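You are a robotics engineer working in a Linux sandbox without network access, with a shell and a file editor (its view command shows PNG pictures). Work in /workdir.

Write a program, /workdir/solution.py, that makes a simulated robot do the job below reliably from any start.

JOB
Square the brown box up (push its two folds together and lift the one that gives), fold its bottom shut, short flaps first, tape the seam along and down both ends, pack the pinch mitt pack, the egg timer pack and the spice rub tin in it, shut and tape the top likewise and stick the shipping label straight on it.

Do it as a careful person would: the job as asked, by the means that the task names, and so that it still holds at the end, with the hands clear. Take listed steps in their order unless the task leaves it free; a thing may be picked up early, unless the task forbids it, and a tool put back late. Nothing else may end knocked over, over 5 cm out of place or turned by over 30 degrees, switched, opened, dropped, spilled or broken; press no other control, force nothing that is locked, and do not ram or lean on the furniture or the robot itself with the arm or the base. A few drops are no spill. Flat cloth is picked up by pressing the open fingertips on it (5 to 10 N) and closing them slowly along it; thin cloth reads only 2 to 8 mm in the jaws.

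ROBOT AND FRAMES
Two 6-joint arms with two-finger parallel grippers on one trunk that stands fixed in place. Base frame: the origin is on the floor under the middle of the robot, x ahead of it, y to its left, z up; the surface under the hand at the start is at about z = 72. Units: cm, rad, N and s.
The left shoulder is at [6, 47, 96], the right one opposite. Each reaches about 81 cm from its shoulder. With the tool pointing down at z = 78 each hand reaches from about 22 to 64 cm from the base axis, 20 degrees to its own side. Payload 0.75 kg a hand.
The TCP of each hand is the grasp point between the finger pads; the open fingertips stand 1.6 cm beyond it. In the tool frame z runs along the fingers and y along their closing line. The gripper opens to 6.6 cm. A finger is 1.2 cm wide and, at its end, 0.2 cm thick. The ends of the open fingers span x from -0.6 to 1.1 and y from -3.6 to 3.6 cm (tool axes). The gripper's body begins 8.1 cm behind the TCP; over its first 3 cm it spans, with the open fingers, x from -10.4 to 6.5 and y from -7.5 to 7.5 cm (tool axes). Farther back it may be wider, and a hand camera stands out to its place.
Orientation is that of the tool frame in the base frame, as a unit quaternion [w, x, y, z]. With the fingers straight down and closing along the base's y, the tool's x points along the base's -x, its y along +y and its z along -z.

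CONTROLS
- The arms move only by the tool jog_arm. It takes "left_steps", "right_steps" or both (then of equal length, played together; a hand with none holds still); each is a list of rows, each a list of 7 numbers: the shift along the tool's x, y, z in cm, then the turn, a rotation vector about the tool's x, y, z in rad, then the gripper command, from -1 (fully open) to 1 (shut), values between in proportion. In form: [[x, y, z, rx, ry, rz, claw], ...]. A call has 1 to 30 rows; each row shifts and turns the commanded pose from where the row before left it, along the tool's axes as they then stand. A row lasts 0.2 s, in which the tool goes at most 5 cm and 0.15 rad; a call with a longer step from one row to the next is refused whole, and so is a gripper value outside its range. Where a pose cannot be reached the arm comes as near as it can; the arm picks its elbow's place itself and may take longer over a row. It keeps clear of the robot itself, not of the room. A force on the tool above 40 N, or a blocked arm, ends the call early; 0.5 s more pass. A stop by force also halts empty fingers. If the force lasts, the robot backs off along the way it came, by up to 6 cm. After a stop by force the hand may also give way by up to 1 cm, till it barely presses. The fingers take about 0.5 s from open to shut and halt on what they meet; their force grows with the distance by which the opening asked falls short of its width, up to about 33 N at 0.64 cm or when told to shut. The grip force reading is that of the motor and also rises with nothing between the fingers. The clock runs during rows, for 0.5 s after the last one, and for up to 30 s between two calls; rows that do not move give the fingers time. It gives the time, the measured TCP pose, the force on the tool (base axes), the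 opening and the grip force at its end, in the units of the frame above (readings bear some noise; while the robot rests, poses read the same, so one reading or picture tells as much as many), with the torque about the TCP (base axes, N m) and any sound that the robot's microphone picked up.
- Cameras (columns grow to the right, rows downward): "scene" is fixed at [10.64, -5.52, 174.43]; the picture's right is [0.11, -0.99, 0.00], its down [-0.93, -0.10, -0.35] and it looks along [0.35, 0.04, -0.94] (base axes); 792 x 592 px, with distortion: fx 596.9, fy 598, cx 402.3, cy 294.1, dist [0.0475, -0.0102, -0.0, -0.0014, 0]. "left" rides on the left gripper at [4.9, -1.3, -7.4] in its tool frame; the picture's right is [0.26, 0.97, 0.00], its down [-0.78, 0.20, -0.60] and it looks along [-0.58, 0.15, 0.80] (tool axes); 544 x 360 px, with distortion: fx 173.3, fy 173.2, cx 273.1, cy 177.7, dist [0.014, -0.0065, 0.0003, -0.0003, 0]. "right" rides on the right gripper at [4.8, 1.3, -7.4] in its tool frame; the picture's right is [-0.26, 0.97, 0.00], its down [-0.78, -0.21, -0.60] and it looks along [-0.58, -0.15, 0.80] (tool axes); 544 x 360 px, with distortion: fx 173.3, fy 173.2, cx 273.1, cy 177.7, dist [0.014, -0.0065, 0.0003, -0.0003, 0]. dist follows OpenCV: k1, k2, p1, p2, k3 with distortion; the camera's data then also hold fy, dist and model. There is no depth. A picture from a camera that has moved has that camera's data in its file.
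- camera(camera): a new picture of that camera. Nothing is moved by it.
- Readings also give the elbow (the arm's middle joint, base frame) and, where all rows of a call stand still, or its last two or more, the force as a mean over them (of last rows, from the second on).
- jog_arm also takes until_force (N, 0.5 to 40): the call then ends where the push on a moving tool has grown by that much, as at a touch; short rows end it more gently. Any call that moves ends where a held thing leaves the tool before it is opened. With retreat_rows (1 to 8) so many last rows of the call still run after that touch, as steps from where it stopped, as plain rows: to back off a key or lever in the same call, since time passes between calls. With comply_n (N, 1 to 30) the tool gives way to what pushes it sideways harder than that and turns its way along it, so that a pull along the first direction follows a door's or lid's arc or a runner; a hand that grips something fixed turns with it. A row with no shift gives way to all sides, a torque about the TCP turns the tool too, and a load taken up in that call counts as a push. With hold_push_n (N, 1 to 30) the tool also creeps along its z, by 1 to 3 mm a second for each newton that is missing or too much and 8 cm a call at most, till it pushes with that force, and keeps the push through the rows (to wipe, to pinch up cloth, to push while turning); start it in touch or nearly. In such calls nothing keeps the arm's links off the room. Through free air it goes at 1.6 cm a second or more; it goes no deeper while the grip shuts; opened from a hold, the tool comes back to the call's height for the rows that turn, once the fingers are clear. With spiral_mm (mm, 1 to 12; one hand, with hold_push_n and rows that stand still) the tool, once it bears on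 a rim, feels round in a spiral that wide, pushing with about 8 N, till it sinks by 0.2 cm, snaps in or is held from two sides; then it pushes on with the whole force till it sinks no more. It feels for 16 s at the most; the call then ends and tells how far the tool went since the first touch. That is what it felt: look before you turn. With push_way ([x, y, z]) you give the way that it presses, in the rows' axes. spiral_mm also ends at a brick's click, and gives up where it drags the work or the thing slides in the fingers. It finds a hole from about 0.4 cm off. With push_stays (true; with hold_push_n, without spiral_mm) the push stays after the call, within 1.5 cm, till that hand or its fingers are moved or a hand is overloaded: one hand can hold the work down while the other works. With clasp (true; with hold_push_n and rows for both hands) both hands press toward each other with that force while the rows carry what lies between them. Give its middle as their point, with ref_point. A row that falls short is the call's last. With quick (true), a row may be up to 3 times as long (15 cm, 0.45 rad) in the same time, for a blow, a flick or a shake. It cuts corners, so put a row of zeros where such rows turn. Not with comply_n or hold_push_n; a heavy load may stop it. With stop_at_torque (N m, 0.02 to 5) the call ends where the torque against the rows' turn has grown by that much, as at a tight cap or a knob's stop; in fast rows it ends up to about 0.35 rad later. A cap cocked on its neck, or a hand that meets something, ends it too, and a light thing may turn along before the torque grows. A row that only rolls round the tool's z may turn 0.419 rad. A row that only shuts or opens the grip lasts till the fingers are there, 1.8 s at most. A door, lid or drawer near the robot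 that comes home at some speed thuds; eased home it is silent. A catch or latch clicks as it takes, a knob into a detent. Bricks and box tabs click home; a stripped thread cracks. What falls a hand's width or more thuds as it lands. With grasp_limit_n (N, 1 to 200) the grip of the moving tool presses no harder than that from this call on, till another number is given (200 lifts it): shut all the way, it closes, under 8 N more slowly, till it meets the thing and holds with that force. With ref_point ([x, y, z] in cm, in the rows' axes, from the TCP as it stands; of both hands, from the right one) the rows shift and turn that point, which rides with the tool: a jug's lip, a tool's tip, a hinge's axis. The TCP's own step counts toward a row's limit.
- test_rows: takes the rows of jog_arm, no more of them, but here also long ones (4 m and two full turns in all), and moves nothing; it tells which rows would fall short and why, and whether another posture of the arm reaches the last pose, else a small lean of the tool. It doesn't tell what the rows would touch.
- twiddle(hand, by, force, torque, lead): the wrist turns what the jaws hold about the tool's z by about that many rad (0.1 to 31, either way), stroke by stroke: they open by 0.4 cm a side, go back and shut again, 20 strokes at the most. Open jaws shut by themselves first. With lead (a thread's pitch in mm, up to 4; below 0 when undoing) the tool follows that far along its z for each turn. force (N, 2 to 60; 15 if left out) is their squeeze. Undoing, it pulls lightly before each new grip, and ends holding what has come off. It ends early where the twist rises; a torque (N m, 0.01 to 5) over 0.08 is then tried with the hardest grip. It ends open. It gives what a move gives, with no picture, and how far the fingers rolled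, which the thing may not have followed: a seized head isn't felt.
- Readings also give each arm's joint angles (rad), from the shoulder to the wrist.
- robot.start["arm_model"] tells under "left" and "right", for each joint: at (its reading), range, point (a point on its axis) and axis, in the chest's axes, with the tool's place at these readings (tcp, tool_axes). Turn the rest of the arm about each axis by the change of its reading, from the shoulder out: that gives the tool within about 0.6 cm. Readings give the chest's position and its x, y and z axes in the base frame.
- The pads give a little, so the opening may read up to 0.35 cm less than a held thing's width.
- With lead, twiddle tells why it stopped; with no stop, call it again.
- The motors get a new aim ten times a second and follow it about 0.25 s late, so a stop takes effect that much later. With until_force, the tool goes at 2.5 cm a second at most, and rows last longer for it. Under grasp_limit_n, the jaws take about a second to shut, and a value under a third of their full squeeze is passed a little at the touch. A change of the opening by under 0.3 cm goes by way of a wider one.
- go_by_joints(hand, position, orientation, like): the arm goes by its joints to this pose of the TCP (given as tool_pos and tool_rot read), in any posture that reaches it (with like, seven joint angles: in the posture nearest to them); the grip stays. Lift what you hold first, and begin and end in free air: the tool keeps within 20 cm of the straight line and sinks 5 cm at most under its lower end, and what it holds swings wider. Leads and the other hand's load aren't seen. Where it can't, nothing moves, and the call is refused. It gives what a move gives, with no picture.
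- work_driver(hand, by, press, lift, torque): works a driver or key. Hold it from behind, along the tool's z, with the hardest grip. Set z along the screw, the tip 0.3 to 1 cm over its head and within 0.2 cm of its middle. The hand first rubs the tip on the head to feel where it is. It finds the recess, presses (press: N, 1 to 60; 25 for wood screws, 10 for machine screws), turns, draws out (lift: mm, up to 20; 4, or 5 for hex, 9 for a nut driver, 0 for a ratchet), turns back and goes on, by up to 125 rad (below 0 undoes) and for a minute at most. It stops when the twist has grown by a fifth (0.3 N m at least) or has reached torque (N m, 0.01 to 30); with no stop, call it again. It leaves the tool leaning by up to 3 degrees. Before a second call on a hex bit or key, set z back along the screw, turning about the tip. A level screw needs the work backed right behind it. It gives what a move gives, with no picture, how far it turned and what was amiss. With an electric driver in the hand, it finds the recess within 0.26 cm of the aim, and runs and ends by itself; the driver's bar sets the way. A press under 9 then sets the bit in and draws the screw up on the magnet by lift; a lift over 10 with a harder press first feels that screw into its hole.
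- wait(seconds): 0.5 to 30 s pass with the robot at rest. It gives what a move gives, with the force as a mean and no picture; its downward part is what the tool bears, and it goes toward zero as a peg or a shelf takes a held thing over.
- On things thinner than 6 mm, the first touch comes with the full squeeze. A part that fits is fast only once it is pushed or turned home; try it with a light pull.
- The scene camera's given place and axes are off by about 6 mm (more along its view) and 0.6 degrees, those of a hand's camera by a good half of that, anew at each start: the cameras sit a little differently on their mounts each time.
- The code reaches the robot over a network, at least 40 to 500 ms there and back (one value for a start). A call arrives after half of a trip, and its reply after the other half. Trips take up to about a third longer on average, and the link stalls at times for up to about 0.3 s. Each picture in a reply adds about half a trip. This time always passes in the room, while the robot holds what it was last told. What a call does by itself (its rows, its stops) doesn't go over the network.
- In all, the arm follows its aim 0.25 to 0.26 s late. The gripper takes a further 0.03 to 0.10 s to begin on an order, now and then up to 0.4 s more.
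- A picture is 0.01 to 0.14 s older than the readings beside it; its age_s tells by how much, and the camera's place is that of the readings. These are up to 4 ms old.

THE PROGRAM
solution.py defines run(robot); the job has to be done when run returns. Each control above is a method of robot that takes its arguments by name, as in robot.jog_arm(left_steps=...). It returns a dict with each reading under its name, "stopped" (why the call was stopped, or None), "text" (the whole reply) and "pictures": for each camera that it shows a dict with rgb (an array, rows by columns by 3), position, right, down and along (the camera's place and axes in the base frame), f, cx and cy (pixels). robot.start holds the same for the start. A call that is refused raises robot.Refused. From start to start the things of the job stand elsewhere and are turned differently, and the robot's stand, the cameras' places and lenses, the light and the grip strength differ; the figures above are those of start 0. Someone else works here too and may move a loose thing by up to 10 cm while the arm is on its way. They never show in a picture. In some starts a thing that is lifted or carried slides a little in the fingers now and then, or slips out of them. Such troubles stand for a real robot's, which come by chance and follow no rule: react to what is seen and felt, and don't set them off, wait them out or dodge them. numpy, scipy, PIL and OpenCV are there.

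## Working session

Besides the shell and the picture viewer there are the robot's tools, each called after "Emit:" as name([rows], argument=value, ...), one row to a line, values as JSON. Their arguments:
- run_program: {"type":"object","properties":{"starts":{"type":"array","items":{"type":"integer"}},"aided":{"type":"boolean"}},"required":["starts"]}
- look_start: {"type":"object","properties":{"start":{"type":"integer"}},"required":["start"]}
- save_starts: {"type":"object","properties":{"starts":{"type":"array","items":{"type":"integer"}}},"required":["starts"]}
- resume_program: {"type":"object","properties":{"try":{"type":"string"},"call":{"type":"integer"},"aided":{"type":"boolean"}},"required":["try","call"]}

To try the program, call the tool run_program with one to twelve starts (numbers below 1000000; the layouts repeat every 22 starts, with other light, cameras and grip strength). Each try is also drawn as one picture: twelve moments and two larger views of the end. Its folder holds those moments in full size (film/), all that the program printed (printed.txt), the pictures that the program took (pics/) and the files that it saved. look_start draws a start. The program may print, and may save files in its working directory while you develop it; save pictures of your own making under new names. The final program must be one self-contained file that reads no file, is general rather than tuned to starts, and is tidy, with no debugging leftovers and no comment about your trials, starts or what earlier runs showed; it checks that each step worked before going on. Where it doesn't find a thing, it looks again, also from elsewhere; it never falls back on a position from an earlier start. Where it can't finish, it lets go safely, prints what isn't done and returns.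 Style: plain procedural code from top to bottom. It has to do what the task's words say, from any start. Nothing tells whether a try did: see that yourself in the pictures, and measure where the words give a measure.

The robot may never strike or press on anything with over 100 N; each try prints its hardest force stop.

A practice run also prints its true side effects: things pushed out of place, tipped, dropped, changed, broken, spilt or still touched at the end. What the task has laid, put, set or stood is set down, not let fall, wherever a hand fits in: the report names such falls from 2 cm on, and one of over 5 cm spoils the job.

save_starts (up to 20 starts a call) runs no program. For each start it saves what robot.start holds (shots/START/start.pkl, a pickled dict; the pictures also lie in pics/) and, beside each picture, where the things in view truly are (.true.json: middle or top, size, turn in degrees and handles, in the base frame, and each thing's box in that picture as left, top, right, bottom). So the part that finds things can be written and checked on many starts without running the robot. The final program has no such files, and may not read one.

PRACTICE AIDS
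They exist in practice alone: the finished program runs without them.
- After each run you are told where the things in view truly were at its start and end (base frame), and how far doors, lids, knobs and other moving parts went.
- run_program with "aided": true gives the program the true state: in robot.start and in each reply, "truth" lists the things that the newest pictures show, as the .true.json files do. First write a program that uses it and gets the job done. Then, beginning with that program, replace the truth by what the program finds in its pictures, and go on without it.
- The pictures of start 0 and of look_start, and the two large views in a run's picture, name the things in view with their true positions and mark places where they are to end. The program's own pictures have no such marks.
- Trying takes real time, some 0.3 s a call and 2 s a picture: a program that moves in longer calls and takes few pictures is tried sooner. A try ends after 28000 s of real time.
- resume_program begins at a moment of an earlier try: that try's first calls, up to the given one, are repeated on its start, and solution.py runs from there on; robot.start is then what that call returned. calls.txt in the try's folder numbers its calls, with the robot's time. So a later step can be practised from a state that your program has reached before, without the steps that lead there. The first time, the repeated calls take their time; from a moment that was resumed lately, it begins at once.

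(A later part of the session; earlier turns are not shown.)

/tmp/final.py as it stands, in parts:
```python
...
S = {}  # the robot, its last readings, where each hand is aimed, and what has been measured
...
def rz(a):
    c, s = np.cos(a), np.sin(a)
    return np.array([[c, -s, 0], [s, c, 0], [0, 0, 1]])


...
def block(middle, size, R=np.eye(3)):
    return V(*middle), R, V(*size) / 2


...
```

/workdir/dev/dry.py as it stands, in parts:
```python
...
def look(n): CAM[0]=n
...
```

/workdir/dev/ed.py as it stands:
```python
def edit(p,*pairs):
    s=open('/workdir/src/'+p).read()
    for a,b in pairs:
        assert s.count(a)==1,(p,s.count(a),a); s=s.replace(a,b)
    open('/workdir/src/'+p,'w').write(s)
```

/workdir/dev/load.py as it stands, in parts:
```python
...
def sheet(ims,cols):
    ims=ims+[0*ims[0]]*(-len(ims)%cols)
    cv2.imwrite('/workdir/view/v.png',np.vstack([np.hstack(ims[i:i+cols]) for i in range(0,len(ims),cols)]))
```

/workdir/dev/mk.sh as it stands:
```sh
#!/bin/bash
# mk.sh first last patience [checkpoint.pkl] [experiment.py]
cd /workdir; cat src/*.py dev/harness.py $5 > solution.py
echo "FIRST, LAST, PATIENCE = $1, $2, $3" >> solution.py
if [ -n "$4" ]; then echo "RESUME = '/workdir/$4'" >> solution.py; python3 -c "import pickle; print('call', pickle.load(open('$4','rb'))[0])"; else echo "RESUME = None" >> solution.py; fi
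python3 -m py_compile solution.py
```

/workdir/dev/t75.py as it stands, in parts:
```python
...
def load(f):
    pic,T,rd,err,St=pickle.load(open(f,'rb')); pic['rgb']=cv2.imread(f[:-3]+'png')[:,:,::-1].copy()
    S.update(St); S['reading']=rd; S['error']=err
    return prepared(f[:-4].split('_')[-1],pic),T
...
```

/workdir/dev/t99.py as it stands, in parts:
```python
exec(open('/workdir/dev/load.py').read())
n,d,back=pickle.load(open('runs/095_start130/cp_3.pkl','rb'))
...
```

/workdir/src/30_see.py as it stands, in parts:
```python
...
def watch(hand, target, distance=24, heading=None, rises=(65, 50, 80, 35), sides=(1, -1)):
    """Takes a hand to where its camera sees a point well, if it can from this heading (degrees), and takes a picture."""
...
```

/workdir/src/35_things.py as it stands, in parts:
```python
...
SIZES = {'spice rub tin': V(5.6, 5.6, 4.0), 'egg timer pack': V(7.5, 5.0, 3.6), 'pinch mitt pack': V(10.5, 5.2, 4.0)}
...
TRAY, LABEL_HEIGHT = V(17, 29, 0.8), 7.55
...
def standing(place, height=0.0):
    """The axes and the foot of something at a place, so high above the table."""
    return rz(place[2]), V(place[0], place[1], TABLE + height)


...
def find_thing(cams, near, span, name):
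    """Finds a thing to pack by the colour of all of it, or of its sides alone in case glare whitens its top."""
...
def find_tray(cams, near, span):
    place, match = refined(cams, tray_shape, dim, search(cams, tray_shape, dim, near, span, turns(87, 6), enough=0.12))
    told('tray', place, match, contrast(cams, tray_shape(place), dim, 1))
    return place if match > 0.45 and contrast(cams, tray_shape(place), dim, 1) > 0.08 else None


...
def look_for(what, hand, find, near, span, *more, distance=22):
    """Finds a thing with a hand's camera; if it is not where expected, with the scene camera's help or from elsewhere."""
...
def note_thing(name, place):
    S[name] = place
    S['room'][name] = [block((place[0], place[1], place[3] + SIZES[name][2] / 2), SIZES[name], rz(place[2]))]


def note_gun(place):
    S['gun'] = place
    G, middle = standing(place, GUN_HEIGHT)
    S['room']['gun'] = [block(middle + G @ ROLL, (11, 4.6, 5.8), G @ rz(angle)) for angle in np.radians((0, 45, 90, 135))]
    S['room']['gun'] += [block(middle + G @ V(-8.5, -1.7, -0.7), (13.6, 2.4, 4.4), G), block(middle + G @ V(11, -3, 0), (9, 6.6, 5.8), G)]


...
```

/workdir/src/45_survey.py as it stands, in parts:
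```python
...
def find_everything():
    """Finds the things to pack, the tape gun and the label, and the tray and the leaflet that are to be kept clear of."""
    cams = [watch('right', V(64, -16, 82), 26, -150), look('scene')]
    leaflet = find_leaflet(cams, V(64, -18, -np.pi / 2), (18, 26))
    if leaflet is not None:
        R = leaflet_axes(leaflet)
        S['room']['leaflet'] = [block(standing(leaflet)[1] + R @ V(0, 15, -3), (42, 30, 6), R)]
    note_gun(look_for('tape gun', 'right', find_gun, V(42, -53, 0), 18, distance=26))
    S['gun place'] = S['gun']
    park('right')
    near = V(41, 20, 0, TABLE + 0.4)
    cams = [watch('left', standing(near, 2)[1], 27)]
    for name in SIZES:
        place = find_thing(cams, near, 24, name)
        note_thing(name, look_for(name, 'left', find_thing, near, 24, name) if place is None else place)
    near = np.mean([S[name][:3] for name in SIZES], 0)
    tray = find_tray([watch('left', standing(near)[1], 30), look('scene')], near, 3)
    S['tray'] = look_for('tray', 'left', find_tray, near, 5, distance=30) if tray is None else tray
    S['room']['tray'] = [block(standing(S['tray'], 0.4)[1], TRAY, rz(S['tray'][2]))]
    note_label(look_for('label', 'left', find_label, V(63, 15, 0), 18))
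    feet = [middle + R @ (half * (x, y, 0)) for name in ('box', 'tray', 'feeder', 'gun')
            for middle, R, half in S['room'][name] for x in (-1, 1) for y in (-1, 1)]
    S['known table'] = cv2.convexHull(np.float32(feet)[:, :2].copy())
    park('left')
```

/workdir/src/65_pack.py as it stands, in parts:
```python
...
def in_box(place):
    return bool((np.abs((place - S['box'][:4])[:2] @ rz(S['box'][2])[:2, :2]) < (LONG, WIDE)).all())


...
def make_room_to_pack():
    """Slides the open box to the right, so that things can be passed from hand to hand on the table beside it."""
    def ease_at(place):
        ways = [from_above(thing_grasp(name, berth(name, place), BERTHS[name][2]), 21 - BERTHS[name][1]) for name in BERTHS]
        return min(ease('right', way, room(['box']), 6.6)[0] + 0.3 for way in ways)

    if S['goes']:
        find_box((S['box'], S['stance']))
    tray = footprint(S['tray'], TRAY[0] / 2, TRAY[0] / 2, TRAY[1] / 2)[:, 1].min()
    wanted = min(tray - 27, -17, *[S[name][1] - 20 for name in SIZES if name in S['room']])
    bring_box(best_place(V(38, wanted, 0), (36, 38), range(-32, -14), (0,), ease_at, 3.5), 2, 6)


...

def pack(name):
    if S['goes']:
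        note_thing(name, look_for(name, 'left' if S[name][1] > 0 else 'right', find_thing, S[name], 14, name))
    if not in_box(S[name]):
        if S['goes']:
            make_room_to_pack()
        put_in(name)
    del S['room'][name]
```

```bash
cd /workdir; for s in 308 22 44 307 130 120 128 103; do echo "== $s $(grep -c dragged runs/098_start$s/log.txt)"; grep -E "WHERE (start|pushed|rise)|PLACE|floor|TROUBLE" runs/098_start$s/log.txt | sed 's/array//g; s/np.float64//g; s/tray.*lw/lw/; s/llag.*//' | awk '!(/floor/ && prev ~ /floor/){} {if ($1=="floor") f=$0; else {if (f) print f; f=""; print}}' | cut -c1-100; done
```

```text
== 308 2
WHERE start    (([ 41.7, -10.2,  72.2]), -97.0) lw:2 
PLACE [ 41.82 -10.12] -96.5671195802407 (44, 0, 90, 3) (13, -1, -3)
   floor [0.18 0.  ] [-10.  -5.  21.]
WHERE pushed   (([42.7, -9. , 72.3]), -99.0) lw:18 
WHERE rise     (([42.4, -9.6, 72.4]), -99.0) lw:67 
== 22 4
WHERE start    (([ 41.7, -10.1,  72.2]), -97.0) lw:2 
PLACE [ 41.87 -10.1 ] -96.82261700227266 (44, -20, 90, 0) (13, -1, -3)
   floor [-0.35 -0.07] [-8. -2. 10.]
WHERE pushed   (([ 40. , -12.3,  72.2]), -93.0) lw:2 
WHERE rise     (([ 40. , -12.3,  72.2]), -93.0) lw:2 
TROUBLE 101 Trouble the box did not open [('open_box', 1527), ('square_up', 56)]
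WHERE start    (([42.3, -9.8, 72.2]), -97.0) lw:2 
PLACE [42.52 -9.78] -97.05730976504698 (44, 0, 90, 3) (13, -1, -3)
   floor [-0.35 -0.09] [-10.  -5.  28.]
WHERE pushed   (([43.5, -8.9, 72.5]), -97.0) lw:19 
WHERE rise     (([43.2, -9.6, 72.6]), -96.0) lw:72 
== 44 2
WHERE start    (([ 42. , -10.8,  72.2]), -98.0) lw:2 
PLACE [ 41.61 -11.18] -97.45845102544278 (44, 0, 90, 3) (9, -1, -3)
   floor [-0.1  -0.11] [-6. -2. 16.]
WHERE pushed   (([ 44.9, -10.1,  72.2]), -102.0) lw:18 
WHERE rise     (([ 44.4, -10.7,  72.3]), -103.0) lw:68 
== 307 2
WHERE start    (([ 37.3, -17.5,  72.2]), -88.0) lw:2 
PLACE [ 37.61 -17.69] -88.37472874171466 (44, -20, 90, 3) (13, -1, 0)
   floor [-0.35 -0.04] [-11.  -1.  17.]
WHERE pushed   (([ 38.4, -16.7,  72.2]), -91.0) lw:18 
WHERE rise     (([ 38. , -17.5,  72.4]), -89.0) lw:64 
== 130 4
WHERE start    (([ 34.5, -20.5,  72.2]), -90.0) lw:2 
PLACE [ 34.7  -20.84] -89.99670264466818 (22, 0, 150, 3) (13, -1, 0)
   floor [0.07 0.11] [-17.   0.  33.]
WHERE pushed   (([ 35.5, -19.7,  72.3]), -92.0) lw:17 
WHERE rise     (([ 34.7, -20.9,  72.4]), -90.0) lw:63 
== 120 4
WHERE start    (([ 36.3, -16.1,  72.2]), -88.0) lw:2 
PLACE [ 36.38 -16.22] -88.44801469187298 (44, -20, 90, 0) (9, -1, -3)
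   floor [ 0.22 -0.36] [-10.  -2.  21.]
WHERE pushed   (([ 38.1, -15.8,  72.2]), -91.0) lw:19 
WHERE rise     (([ 37.4, -16.8,  72.3]), -89.0) lw:69 
== 128 2
WHERE start    (([40.3, -9.1, 72.2]), -93.0) lw:2 
PLACE [40.27 -9.25] -93.53777240085805 (44, 0, 90, -3) (13, -1, -3)
   floor [-0.28  0.1 ] [-10.  -3.  20.]
WHERE pushed   (([40.9, -8.7, 72.2]), -93.0) lw:17 
WHERE rise     (([40.7, -9.2, 72.3]), -90.0) lw:66 
== 103 2
WHERE start    (([ 41.1, -16.8,  72.2]), -89.0) lw:2 
PLACE [ 40.11 -16.37] -88.94468516682188 (44, 0, 90, 0) (13, -1, -3)
   floor [-0.06  0.05] [-9. -1. 17.]
WHERE pushed   (([ 42.4, -16.2,  72.2]), -93.0) lw:18 
WHERE rise     (([ 41.9, -16.7,  72.4]), -94.0) lw:62 
```

```bash
cd /workdir; grep -h "TROUBLE" runs/09[45]_start*/log.txt | cut -c1-260; python3 - <<'EOF'
import cv2, numpy as np, glob
ims=[]
for s in (300,301,303,304,306,307,313,315,317,318,321):
    f=cv2.imread(f'runs/096_start{s}/film.png')
    im=f[600:,:]
    im=cv2.resize(im[:, 50:590],None,fx=.72,fy=.72,interpolation=cv2.INTER_AREA); cv2.putText(im,str(s),(5,20),0,.7,(0,255,255),2); ims.append(im)
print(sorted(glob.glob('runs/096_start300/film/*')))
EOF
```

```text
TROUBLE 305 Trouble the tape has not stuck all the way [('tape_seam', 2154)]
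TROUBLE 124 Trouble the right hand has no way to do the next step [('open_box', 1520), ('square_up', 1428), ('choose', 510)]
TROUBLE 389 Trouble the spice rub tin does not show between the fingers [('<lambda>', 2432), ('pack', 2301), ('put_in', 2287), ('take_thing', 2202)]
TROUBLE 412 Trouble the spice rub tin does not show between the fingers [('<lambda>', 2432), ('pack', 2301), ('put_in', 2287), ('take_thing', 2202)]
TROUBLE 164 Trouble the right hand was stopped on its way [('stand_upside_down', 1668), ('turn_box', 1662), ('tip_up', 1640), ('travel', 561)]
TROUBLE 180 Trouble the right hand was stopped on its way [('stand_upside_down', 1668), ('turn_box', 1662), ('tip_up', 1640), ('travel', 561)]
TROUBLE 196 Trouble the right hand was stopped on its way [('stand_upside_down', 1668), ('turn_box', 1662), ('tip_up', 1640), ('travel', 561)]
TROUBLE 212 Trouble the right hand was stopped on its way [('stand_upside_down', 1668), ('turn_box', 1662), ('tip_up', 1640), ('travel', 561)]
TROUBLE 667 Trouble the tape has not stuck all the way [('tape_seam', 2154)]
['runs/096_start300/film/00_0s.png', 'runs/096_start300/film/01_98s.png', 'runs/096_start300/film/02_174s.png', 'runs/096_start300/film/03_388s.png', 'runs/096_start300/film/04_573s.png', 'runs/096_start300/film/05_801s.png', 'runs/096_start300/film/06_965s.png', 'runs/096_start300/film/07_1160s.png', 'runs/096_start300/film/08_1229s.png', 'runs/096_start300/film/09_1349s.png', 'runs/096_start300/film/10_1507s.png', 'runs/096_start300/film/11_1648s.png']
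```

```bash
cd /workdir; python3 - <<'EOF'
import os, json
for s in (300,):
    fs=sorted(f[:-4] for f in os.listdir(f'runs/096_start{s}/pics') if f.endswith('png'))
    print(len(fs), ' '.join(f[:5] for f in fs[80:]))
    print(json.load(open(f'runs/096_start{s}/pics/{fs[100]}.json')).keys())
EOF
awk '$2>880 && $2<1250 {printf "%s:%d:%s ", $1,$2,substr($4,1,1)}' runs/096_start300/calls.txt | fold -w 220
```

```text
169 323_s 335_l 338_r 339_s 346_l 347_r 348_s 359_l 362_r 363_s 365_l 366_r 367_s 374_l 377_r 378_s 384_r 387_r 398_l 401_l 404_r 405_s 411_r 415_r 420_l 421_r 422_s 427_r 431_l 435_l 450_r 452_r 457_l 458_r 459_s 464_r 468_l 471_l 483_r 487_r 493_l 494_r 495_s 500_r 502_l 503_r 504_s 511_l 514_r 515_s 519_l 520_r 521_s 535_l 539_r 540_s 542_l 543_r 544_s 552_l 555_r 556_s 560_l 561_r 562_s 579_l 583_r 584_s 586_r 589_r 591_r 614_l 616_l 622_l 623_r 624_s 653_r 656_l 659_r 660_s 662_r 665_l 669_l 676_r 679_l 680_r 681_s 699_r 700_s
dict_keys(['position', 'right', 'down', 'along', 'f', 'cx', 'cy', 'fy', 'dist', 'model', 'age_s'])
340:881:j 341:882:j 342:886:j 343:887:j 344:888:j 345:889:c 346:891:j 347:892:j 348:892:c 349:894:j 350:896:j 351:899:j 352:900:j 353:904:j 354:905:j 355:909:j 356:910:j 357:914:j 358:916:j 359:916:c 360:922:j 361:922:c 
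362:928:j 363:932:j 364:933:c 365:933:c 366:938:j 367:940:j 368:943:j 369:944:j 370:946:j 371:946:c 372:948:j 373:949:j 374:951:j 375:951:c 376:953:j 377:955:j 378:957:j 379:964:j 380:964:c 381:964:c 382:965:c 383:969:j 
384:971:j 385:972:j 386:976:j 387:976:c 388:985:j 389:987:j 390:988:j 391:989:c 392:991:j 393:992:j 394:993:j 395:993:c 396:995:j 397:997:j 398:999:j 399:1002:j 400:1003:j 401:1004:j 402:1006:j 403:1008:j 404:1010:j 405:
1012:j 406:1016:j 407:1020:j 408:1021:j 409:1021:c 410:1023:j 411:1024:c 412:1026:j 413:1027:j 414:1030:j 415:1033:j 416:1033:c 417:1034:c 418:1034:c 419:1038:j 420:1040:j 421:1041:j 422:1045:j 423:1045:c 424:1049:j 425:
1052:j 426:1053:j 427:1053:c 428:1055:j 429:1056:j 430:1057:c 431:1059:j 432:1060:j 433:1063:j 434:1065:j 435:1067:j 436:1069:j 437:1071:j 438:1073:j 439:1077:j 440:1081:j 441:1082:j 442:1082:c 443:1084:j 444:1086:j 445:
1087:j 446:1087:c 447:1090:j 448:1092:j 449:1094:j 450:1099:j 451:1099:c 452:1099:c 453:1100:c 454:1103:j 455:1105:j 456:1107:j 457:1110:j 458:1110:c 459:1114:j 460:1114:c 461:1115:c 462:1115:c 463:1118:j 464:1120:j 465:
1126:j 466:1128:j 467:1130:j 468:1135:j 469:1135:c 470:1140:j 471:1143:j 472:1143:c 473:1144:c 474:1150:j 475:1154:j 476:1158:j 477:1159:c 478:1159:c 479:1159:c 480:1161:j 481:1163:j 482:1165:j 483:1166:j 484:1168:j 485:
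1170:j 486:1171:j 487:1174:j 488:1176:j 489:1178:j 490:1209:w 491:1212:j 492:1215:j 493:1215:c 494:1220:j 495:1222:j 496:1223:c 497:1223:c 498:1227:j 499:1228:c 500:1228:c 501:1229:c 502:1231:j 503:1233:j 504:1238:j 505:
1243:j 506:1244:j 507:1246:j 
```

View /workdir/runs/096_start300/film.png

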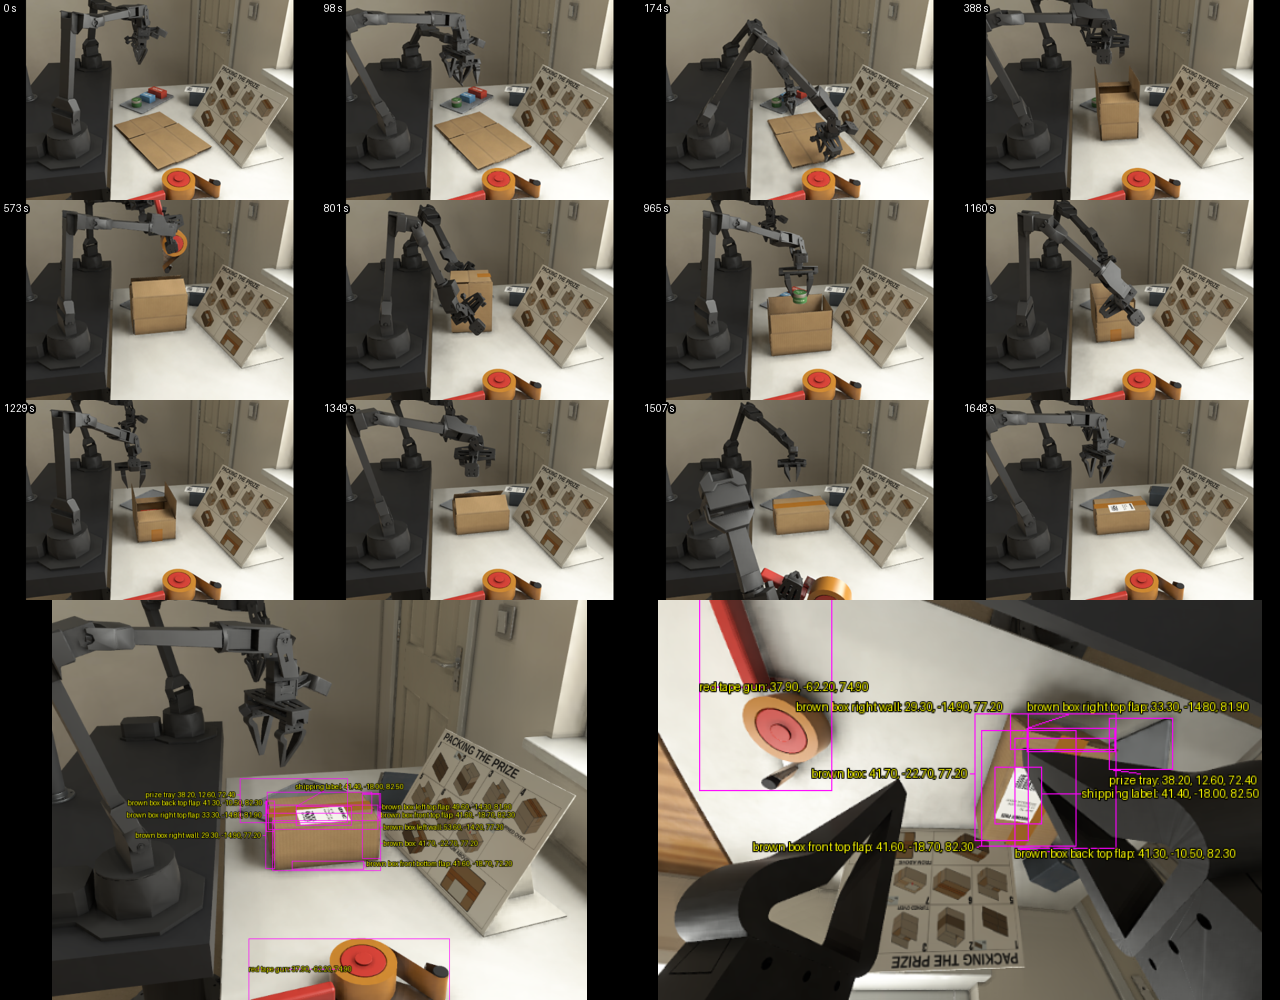

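```bash
cd /workdir; cat > dev/sheet.py <<'EOF'
"""sheet.py RUN [starts]: per run: bottom near end, bottom seam, top near end, top seam, label."""
import sys, os, json, glob, cv2, numpy as np
run = sys.argv[1]
dirs = [f'runs/{run}_start{s}' for s in sys.argv[2:]] or sorted(glob.glob(f'runs/{run}_start*'))
rows = []
for d in dirs:
    pics = sorted(glob.glob(d + '/pics/*_right.json'), key=lambda f: int(os.path.basename(f).split('_')[0]))
    cams = [(f, json.load(open(f))) for f in pics]
    near = []
    for i, (f, c) in enumerate(cams[:-1]):
        p, a = np.array(c['position']), np.array(c['along'])
        p2 = np.array(cams[i + 1][1]['position'])
        if p[0] < 26 and -28 < p[1] < -9 and a[0] > 0.45 and 86 < p[2] < 104 and 29 < p2[0] < 40 and 4 < p2[2] - p[2] < 11:
            near.append((p[2] > 95, i))
    tiles = []
    for bottom in (True, False):
        idx = [i for b, i in near if b == bottom]
        for k in (0, 1):
            im = cv2.imread(cams[idx[-1] + k][0][:-4] + 'png')[0:300, 112:432] if idx else np.zeros((300, 320, 3), 'uint8')
            cv2.putText(im, '%s %s x%d' % (d.split('start')[1], 'bottom' if bottom else 'top', len(idx)), (3, 16), 0, .55, (0, 255, 255), 1)
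            tiles.append(im)
    last = sorted(glob.glob(d + '/pics/*_[lr]*.png'), key=lambda f: int(os.path.basename(f).split('_')[0]))[-1]
    tiles.append(cv2.imread(last)[0:300, 112:432])
    rows.append(np.hstack(tiles))
im = np.vstack(rows)
s = float(os.environ.get('SC', 0.75))
cv2.imwrite('view/v.png', cv2.resize(im, None, fx=s, fy=s, interpolation=cv2.INTER_AREA))
EOF
python3 dev/sheet.py 096 300 301 303 304 306 307
```

```text
(no output)
```

View /workdir/view/v.png

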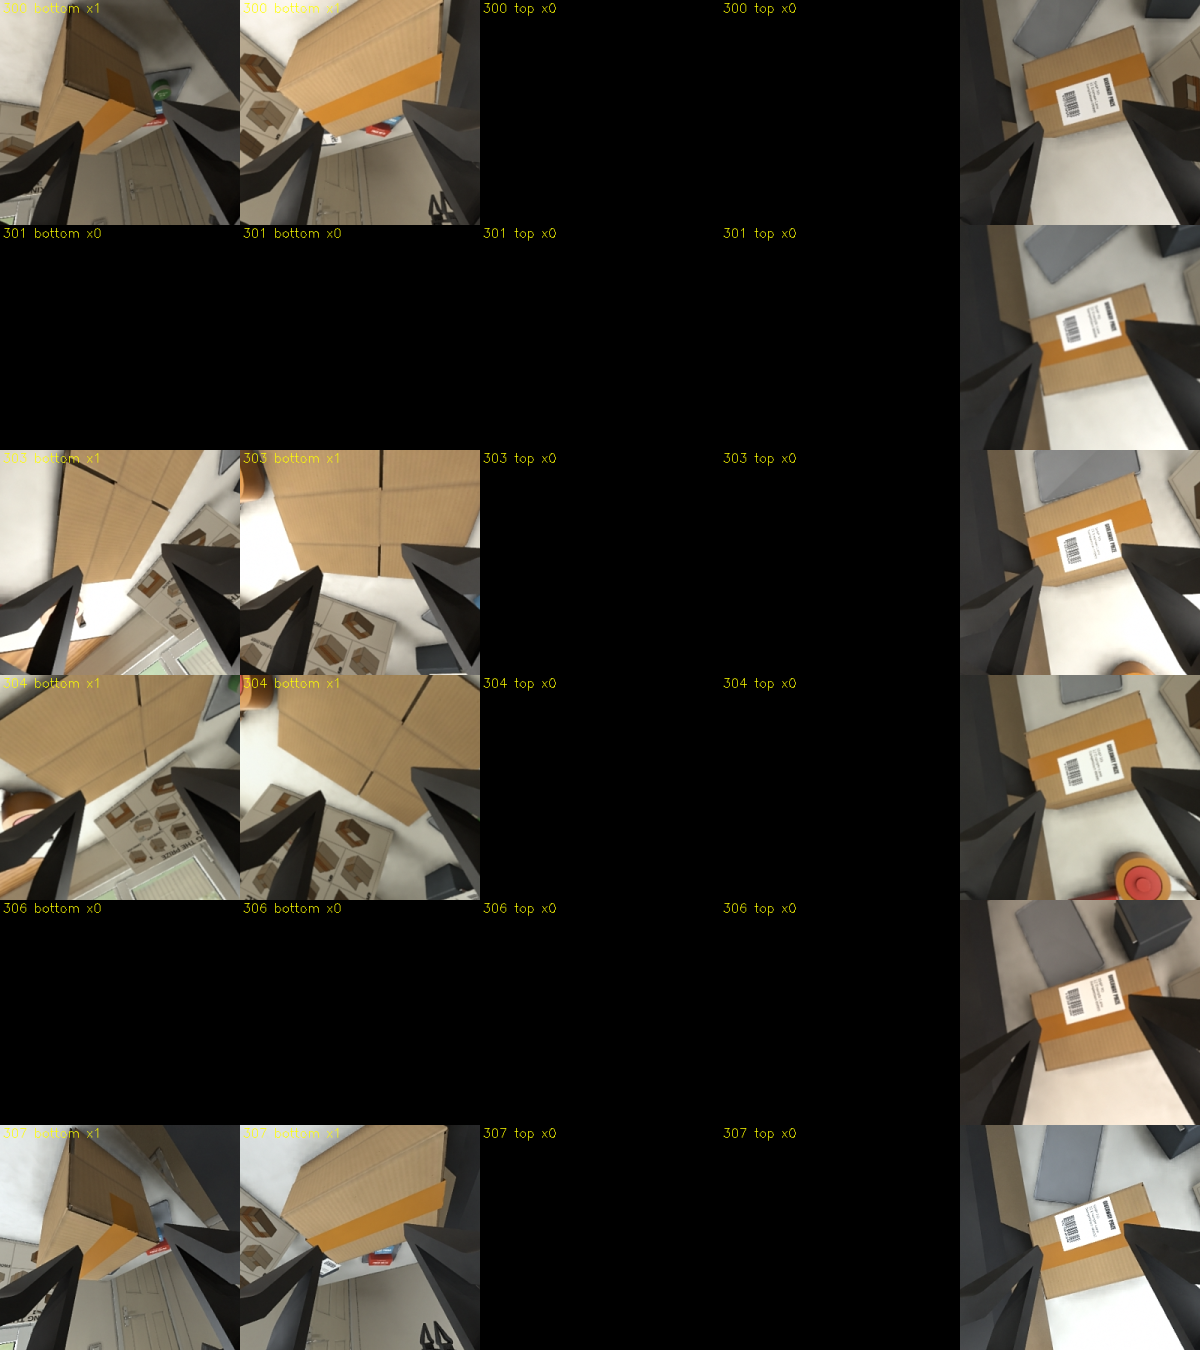

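```bash
cd /workdir; python3 - <<'EOF'
import re
s=open('dev/sheet.py').read()
a=s.index("    near = []"); b=s.index("    tiles = []")
s=s[:a]+'''    near = []
    seq = sorted((os.path.basename(f)[:-5].split('_') for f in glob.glob(d + '/pics/*.json') if 'true' not in f), key=lambda t: int(t[0]))
    names = ''.join(t[1][0] for t in seq)
    index = {os.path.basename(f)[:-5]: i for i, (f, c) in enumerate(cams)}
    for k in range(40, len(seq) - 1):
        if names[k - 4:k + 1] == 'rlrsr':
            i = index['_'.join(seq[k])]
            p, a = np.array(cams[i][1]['position']), np.array(cams[i][1]['along'])
            if p[0] < 30 and -28 < p[1] < -5 and np.array(cams[i - 2][1]['position'])[1] < -28:
                near.append((p[2] > 98, i))
                if os.environ.get('V'): print(d, seq[k], p.round(), a.round(1))
'''+s[b:]
open('dev/sheet.py','w').write(s)
EOF
V=1 python3 dev/sheet.py 096 300 301 303 304 306 307
```

```text
runs/096_start300 ['309', 'right'] [ 12. -17. 103.] [ 0.9  0.1 -0.4]
runs/096_start300 ['662', 'right'] [ 13. -17.  95.] [ 0.9  0.1 -0.4]
runs/096_start301 ['312', 'right'] [ 13. -18. 103.] [ 0.9  0.2 -0.4]
runs/096_start301 ['719', 'right'] [ 14. -17.  95.] [ 0.9  0.2 -0.4]
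runs/096_start303 ['318', 'right'] [ 12. -18. 103.] [ 0.9  0.1 -0.5]
runs/096_start303 ['696', 'right'] [ 14. -17.  95.] [ 0.9  0.1 -0.5]
runs/096_start304 ['312', 'right'] [ 12. -19. 103.] [ 0.9  0.1 -0.5]
runs/096_start304 ['670', 'right'] [ 13. -18.  95.] [ 0.9  0.1 -0.5]
runs/096_start306 ['359', 'right'] [ 13. -22. 103.] [ 0.9  0.2 -0.5]
runs/096_start306 ['674', 'right'] [ 13. -22.  96.] [ 0.9  0.1 -0.5]
runs/096_start307 ['325', 'right'] [ 13. -19. 103.] [ 0.9  0.1 -0.5]
```

View /workdir/view/v.png

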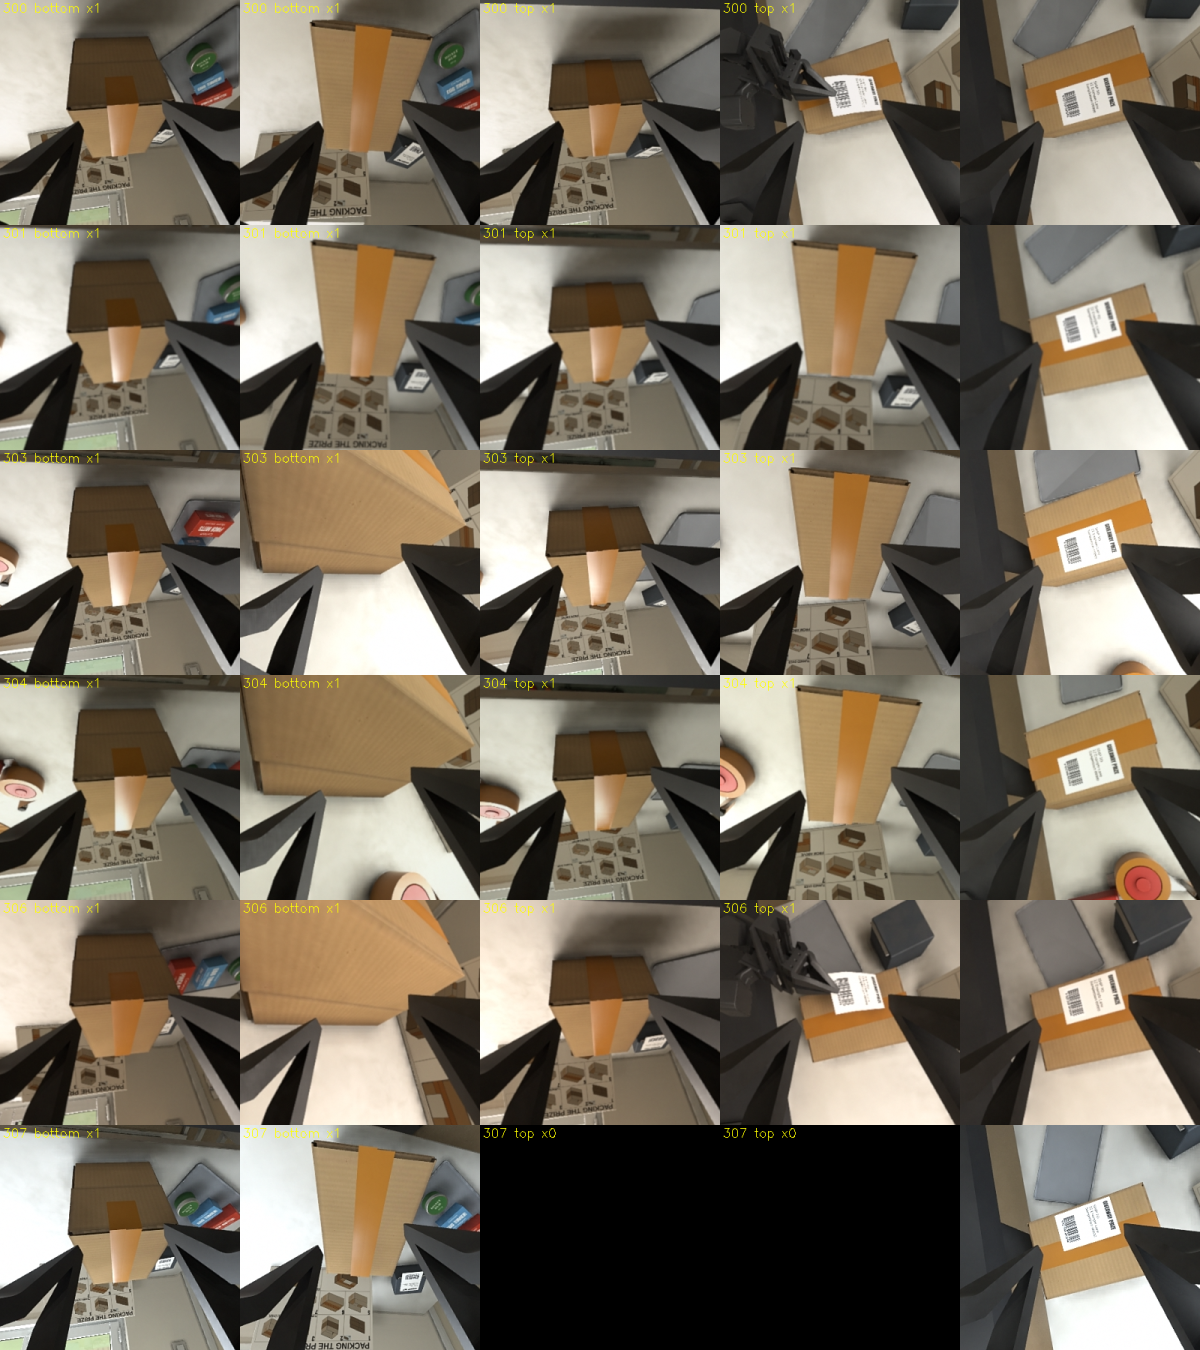

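```bash
cd /workdir; python3 - <<'EOF'
import sys
sys.path.insert(0,'/workdir/dev')
from ed import edit
edit('65_pack.py',
 ("""    if S['goes']:
        note_thing(name, look_for(name, 'left' if S[name][1] > 0 else 'right', find_thing, S[name], 14, name))
    if not in_box(S[name]):
""", """    if S['goes']:
        look_things_over(name)
    if not in_box(S[name]):
"""),
 ("""def pack(name):
""", """def look_things_over(name):
    \"\"\"Finds a thing anew, and with it the tray and the other things that are still to be packed.\"\"\"
    note_thing(name, look_for(name, 'left' if S[name][1] > 0 else 'right', find_thing, S[name], 14, name))
    cams = [watch('left', standing(S['tray'])[1], 29)]
    for other in SIZES:
        place = find_thing(cams, S[other], 14, other) if other != name and other in S['room'] else None
        if place is not None:
            note_thing(other, place)
    place = find_tray(cams + [look('scene')], S['tray'], 6)
    if place is not None:
        note_tray(place)


def pack(name):
"""))
edit('45_survey.py',
 ("""    S['tray'] = look_for('tray', 'left', find_tray, near, 5, distance=30) if tray is None else tray
    S['room']['tray'] = [block(standing(S['tray'], 0.4)[1], TRAY, rz(S['tray'][2]))]
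""", """    note_tray(look_for('tray', 'left', find_tray, near, 5, distance=30) if tray is None else tray)
"""))
edit('35_things.py',
 ("""def note_gun(place):
""", """def note_tray(place):
    S['tray'] = place
    S['room']['tray'] = [block(standing(place, 0.4)[1], TRAY, rz(place[2]))]


def note_gun(place):
"""))
EOF
for r in 083 084 085 086 087 088 089 090 091 092 093 094 095; do n=$(ls -d runs/${r}_start* 2>/dev/null | wc -l); echo "$r n=$n slips: $(grep -l 'held thing left' runs/${r}_start*/log.txt 2>/dev/null | sed 's/.*start//; s/.log.txt//' | tr '\n' ' ')"; done; grep -h -B3 -A1 "held thing left" runs/09[0-3]_start*/log.txt | grep TROUBLE | cut -c1-50,130-330; cat src/70_label.py
```

```text
083 n=8 slips: 
084 n=8 slips: 
085 n=11 slips: 55 
086 n=12 slips: 83 
087 n=0 slips: 
088 n=0 slips: 
089 n=0 slips: 
090 n=1 slips: 
091 n=1 slips: 
092 n=12 slips: 100 93 
093 n=1 slips: 
094 n=1 slips: 
095 n=12 slips: 
TROUBLE 382 Trouble a move was stopped: stopped ine measured one [('<lambda>', 2414), ('pack', 2301), ('put_in', 2287), ('take_thing', 2212), ('move', 323)]
TROUBLE 449 Trouble a move was stopped: stopped in measured one [('<lambda>', 2416), ('pack', 2301), ('put_in', 2284), ('take_thing', 2212), ('move', 323)]


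# ---------------------------------------------------------------- the label

def label_grasp(point, heading, style):
    """The tool pose that pinches the near end of a label at a point, one finger above it and one below."""
    swing, side = style
    return at_tip(point, rz(heading) @ ry(np.radians(22)) @ frame(rz(np.radians(swing))[:, 0], UP * side))


def peeling_way(place, style):
    R, middle = standing(place, LABEL_HEIGHT)
    pinch = label_grasp(middle - R[:, 0] * 4.0, place[2], style)
    pulls = ((0, 0), (3, 1), (7, 3), (14, 8))
    return [shifted(pinch, -pinch[1][:, 2] * 5)] + [shifted(pinch, UP * up - R[:, 0] * back) for back, up in pulls]


def label_spot(side):
    """The middle of the label on the right (-1) or the left (1) flap."""
    middle, _, across = box_axes(S['box'])
    return middle + across * side * 3.7 + UP * (RIMS['upright'] + 0.1)


def laying_way(side, style, askew=0.0):
    """Tool poses that lower the held end of a label, so far askew in the fingers, while its far end rests on the box."""
    along = box_axes(S['box'])[1]
    return [label_grasp(label_spot(side) + along * (5.7 - np.sqrt(10.1 ** 2 - h * h)) + UP * h, S['box'][2] - askew, style)
            for h in (7, 6, 5, 4, 3, 2, 1, 0.6)]


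def hanging_label(place):
    """The shape of the label as it droops from fingertips at a place."""
    line = np.cumsum([V(-1.6, 0, 0.84)] + [V(cosd(slope), 0, -sind(slope)) * 2.28 for slope in (22, 32, 37, 38, 38)], 0)
    ring = np.vstack([line - V(0, 3.8, 0), line[::-1] + V(0, 3.8, 0)])
    return drawn(edge_points(ring_edges(ring), 0.45), *standing(place, place[3] - TABLE))


def label_askew(side):
    """Makes sure that the label hangs from the left fingers. Returns by how much it is turned from the box's seam."""
    (_, along, across), start = box_axes(S['box']), np.insert(tip('left'), 2, S['box'][2])
    patch = V(*[tip('left') + along * a + across * b - UP * 0.45 * a for a in range(1, 8) for b in range(-2, 3)])
    white = 0.0
    for heading in (-90, -60):
        cams = [watch('right', label_spot(side) + UP * 3, 20, heading)]
        white = max(white, np.mean(sample((1 - CARD(cams[0])).astype(np.float32) * bright(cams[0]), project(cams[0], patch))))
        place = search(cams, hanging_label, bright, start, 2.5, turns(24, 4), 0.5)
        place, match = refined(cams, hanging_label, bright, place, (1, 1, 0.1, 0.5), 0.5)
        note('   label in hand', white, gap('left'), match, np.degrees(place[2] - start[2]))
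        if white > 0.35 and match > 0.75:
            return place[2] - start[2]
    if white < 0.35:
        raise Trouble('the label is not in the hand')
    return 0.0


def take_label():
    """Pinches the label's free end with the left hand, peels it off the feeder and holds it over the box."""
    park('right')
    place = look_for('label', 'left', find_label, S['label'], 12)
    note_label(place)
    styles = [(swing, side) for swing in (-30, -38, -45, -20, -53) for side in (1, -1)]
    style, q = choose('left', lambda style: peeling_way(place, style) + laying_way(0, style), styles, ['label', 'box'], 2.6)
    way = peeling_way(place, style)
    travel('left', q, 2.6)
    settle('left')
    check_unmoved('label feeder', feeder_shape, dim, place, ['left'], -0.1)
    move(left=way[1], step=0.8)
    settle('left')
    set_grip('left', 0)
    move(left=way[2:4], step=0.5)
    move(left=way[4], step=1)
    side = -1 if ease('left', laying_way(-1, style))[0] > 0.3 else 1
    move(left=laying_way(side, style)[0], step=2)
    settle('left')
    S['laying'] = side, style, label_askew(side)
    p, R = aim('left')
    S['held']['left'] = (hanging_label(np.insert(tip('left'), 2, S['box'][2]))[0][::3] - p) @ R


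def stick_label():
    """Lays the label along the box and presses it on with the right hand."""
    if S['goes']:
        find_box((S['box'], S['stance']))
    spot, (_, along, across) = label_spot(S['laying'][0]), box_axes(S['box'])

    def dab(ahead, height):
        return at_tip(spot + along * ahead + UP * height, frame(leaning(across, 25), along))

    def stuck(place):
        return drawn(LABEL_EDGES, *standing(place, spot[2] - TABLE))

    if 'left' in S['held']:
        way = laying_way(*S['laying'])
        travel('left', way[0])
        check_box_unmoved()
        settle('left')
        forget_load('left')
        move(left=way[1:], step=0.4)
    travel('right', dab(2.5, 5), 2.4)
    settle('right')
    press_down('right', dab(2.5, 0), 7)
    if gap('left') < 0.5:
        set_grip('left', 1.0)
        move(left=shifted(aim('left'), -along * 4 + UP * 0.8), step=0.3)
        move(left=shifted(aim('left'), -along * 2 + across * 16 + UP * 8), step=1.5)
    park('left')
    for last, ahead in ((2.5, 0), (0, -3.4), (-3.4, 3.4)):
        move(right=[dab(last, 2), dab(ahead, 2)], step=1)
        press_down('right', dab(ahead, 0), 7)
    move(right=dab(3.4, 8), step=1)
    cams = [watch('right', spot, 18, -90), look('scene')]
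    place, match = refined(cams, stuck, bright, search(cams, stuck, bright, V(*spot[:2], S['box'][2]), 4, turns(24, 4), 0.5))
    told('label', place, match, contrast(cams, stuck(place), bright), *(place[:2] - spot[:2]), np.degrees(place[2] - S['box'][2]))
    if match < 0.5 or abs(place[2] - S['box'][2]) > np.radians(8):
        raise Trouble('the label is not straight on the box')
```

```bash
cd /workdir; for f in runs/085_start55 runs/086_start83 runs/092_start100 runs/092_start93; do grep -B4 -A3 "TROUBLE.*held thing left" $f/log.txt | cut -c1-170; done; grep -l "has been moved\|does not show between" runs/08[4-9]_*/log.txt runs/09[0-5]_*/log.txt | tr '\n' ' '
```

```text
   saw [434] pinch mitt pack [35.87 18.33 84.85]  ERR [-0.13 -0.07 -0.15] [1. 1.] 
   saw [438] pinch mitt pack [ 35.84  18.31 264.97]  ERR [-0.16 -0.09 -0.03] [1. 1.] 
at thing [440] l tip [35.81 18.53 74.19] lag [-0.06  0.18 -0.05] [ 0. -0.  0.] F [ 2. -1.  7.] gap 5.03
   call 441 ['stopped in row 7 (left hand): the held thing left the tool; the commanded pose is now the measured one']
TROUBLE 441 Trouble a move was stopped: stopped in row 7 (left hand): the held thing left the tool; the commanded pose is now the measured one [('<lambda>', 2364), ('pack
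=== 12 pack the pinch mitt pack go 1 call 447 t950 cpu 37
   saw [449] pinch mitt pack [35.83 17.96 84.81]  ERR [-0.17 -0.24 -0.19] [0.83 0.64] 
   saw [449] pinch mitt pack [36.16 17.88 78.82]  ERR [ 0.16 -0.32 -6.18] [0.63 0.31] 
   saw [425] spice rub tin [ 35.92  -2.78 328.79]  ERR [-0.08  0.52  0.79] [0.84 0.9 ] 
   saw [425] spice rub tin [ 33.57   0.45 328.68]  ERR [-2.43  3.75  0.68] [0.18 0.42] 
at thing [427] r tip [36.12 -2.8  73.82] lag [-0.05 -0.05 -0.1 ] [-0.  0. -0.] F [-11. -11.   5.] gap 5.46
   call 428 ['stopped in row 7 (right hand): the held thing left the tool; the commanded pose is now the measured one']
TROUBLE 428 Trouble a move was stopped: stopped in row 7 (right hand): the held thing left the tool; the commanded pose is now the measured one [('<lambda>', 2388), ('pac
=== 10 pack the spice rub tin go 1 call 434 t897 cpu 46
   saw [436] spice rub tin [35.94 -3.07  0.28]  ERR [ 0.24  0.53 31.28] [0.87 0.86] 
   saw [443] box [ 37.75 -25.03  -0.33] [-0.  1.  1.  0. -1.] ERR [ 0.2   0.47 -0.33] [0.79] bbf:90 btf:0 bw:91 fbf:90 ftf:-0 ltf:0 lw:89 rbf:90 rtf:1 rw:89
   saw [379] spice rub tin [ 35.4   -3.06 151.85]  ERR [ -0.2    0.14 -36.15] [0.7  0.54] 
   saw [379] spice rub tin [ 37.49  -7.9  151.58]  ERR [  1.89  -4.7  -36.42] [0.08 0.4 ] 
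at thing [381] r tip [35.4  -3.09 73.9 ] lag [-0.05 -0.05 -0.05] [-0. -0. -0.] F [ -5. -10.   5.] gap 5.4
   call 382 ['stopped in row 7 (right hand): the held thing left the tool; the commanded pose is now the measured one']
TROUBLE 382 Trouble a move was stopped: stopped in row 7 (right hand): the held thing left the tool; the commanded pose is now the measured one [('<lambda>', 2414), ('pac
=== 10 pack the spice rub tin go 1 call 388 t844 cpu 37
   saw [390] spice rub tin [35.81 -2.18 59.82]  ERR [ -0.19   0.52 -38.18] [0.9  0.89] 
   saw [397] box [ 37.85 -19.91  -0.08] [-1.  2.  0.  1. -2.] ERR [-0.05  0.39 -0.08] [0.79] bbf:90 btf:0 bw:90 fbf:90 ftf:-0 ltf:0 lw:90 rbf:90 rtf:0 rw:90
   saw [442] pinch mitt pack [47.19 18.86 31.89]  ERR [ 0.09 -0.24 -0.11] [0.97 1.  ] 
   saw [446] pinch mitt pack [ 47.    18.92 211.89]  ERR [-0.1  -0.18 -0.11] [1. 1.] 
at thing [448] l tip [47.42 18.92 74.47] lag [0.21 0.06 0.22] [-0. -1. -0.] F [ 1. -0.  6.] gap 5.02
   call 449 ['stopped in row 7 (left hand): the held thing left the tool; the commanded pose is now the measured one']
TROUBLE 449 Trouble a move was stopped: stopped in row 7 (left hand): the held thing left the tool; the commanded pose is now the measured one [('<lambda>', 2416), ('pack
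=== 12 pack the pinch mitt pack go 1 call 455 t952 cpu 41
   saw [457] pinch mitt pack [48.25 17.26 32.11]  ERR [ 0.25 -0.44  0.11] [0.79 0.67] 
   saw [457] pinch mitt pack [48.25 17.25 32.22]  ERR [ 0.25 -0.45  0.22] [0.77 0.62] 
runs/084_start111/log.txt runs/084_start114/log.txt runs/084_start40/log.txt runs/084_start42/log.txt runs/085_start49/log.txt runs/092_start101/log.txt runs/092_start103/log.txt runs/092_start105/log.txt runs/092_start92/log.txt runs/095_start128/log.txt 
```

```bash
cd /workdir; dev/mk.sh 0 6 5 "" dev/e62.py; cat dev/t98.py
```

```text
import re,glob,sys
for d in sorted(f for r in sys.argv[1:] for f in glob.glob('runs/%s_start*/log.txt'%r)):
    t=open(d).read()
    for blk in re.split(r'(?m)^=== ',t):
        if 'stretch seam' not in blk or '# taped' not in blk: continue
        head=blk.split('\n')[0].split()
        part=blk.split('stretch seam')[1].split('# taped')[0]
        out=[];pend='';Ts=[]
        for l in part.split('\n')[1:]:
            m=re.search(r'^\[.*roller a (\S+) z (\S+) y (\S+) F \[(.*?)\] T (\S+) (\S+)',l)
            if m:
                if l.startswith('[13.6') and ' 50.' in l: Ts.append((float(m[5]),float(m[6]),float(m[3])))
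                if pend: out.append('%s@%.1f'%(pend,-float(m[2])))
                pend=''
            elif 'heard' in l: pend=''.join(x[0].upper() for x in re.findall('rip|snap',l))
        m=re.search(r'   tape \d+ \[.*?\] (.*?)\|',blk.split('# taped')[1])
        print(d.split('/')[1].replace('_start',':'),head[0],' '.join(out),'| T %.1f..%.1f gap %.2f y %.1f'%(min(x[0] for x in Ts),max(x[0] for x in Ts),Ts[-1][1],Ts[-1][2]),'|',m and m[1])
```

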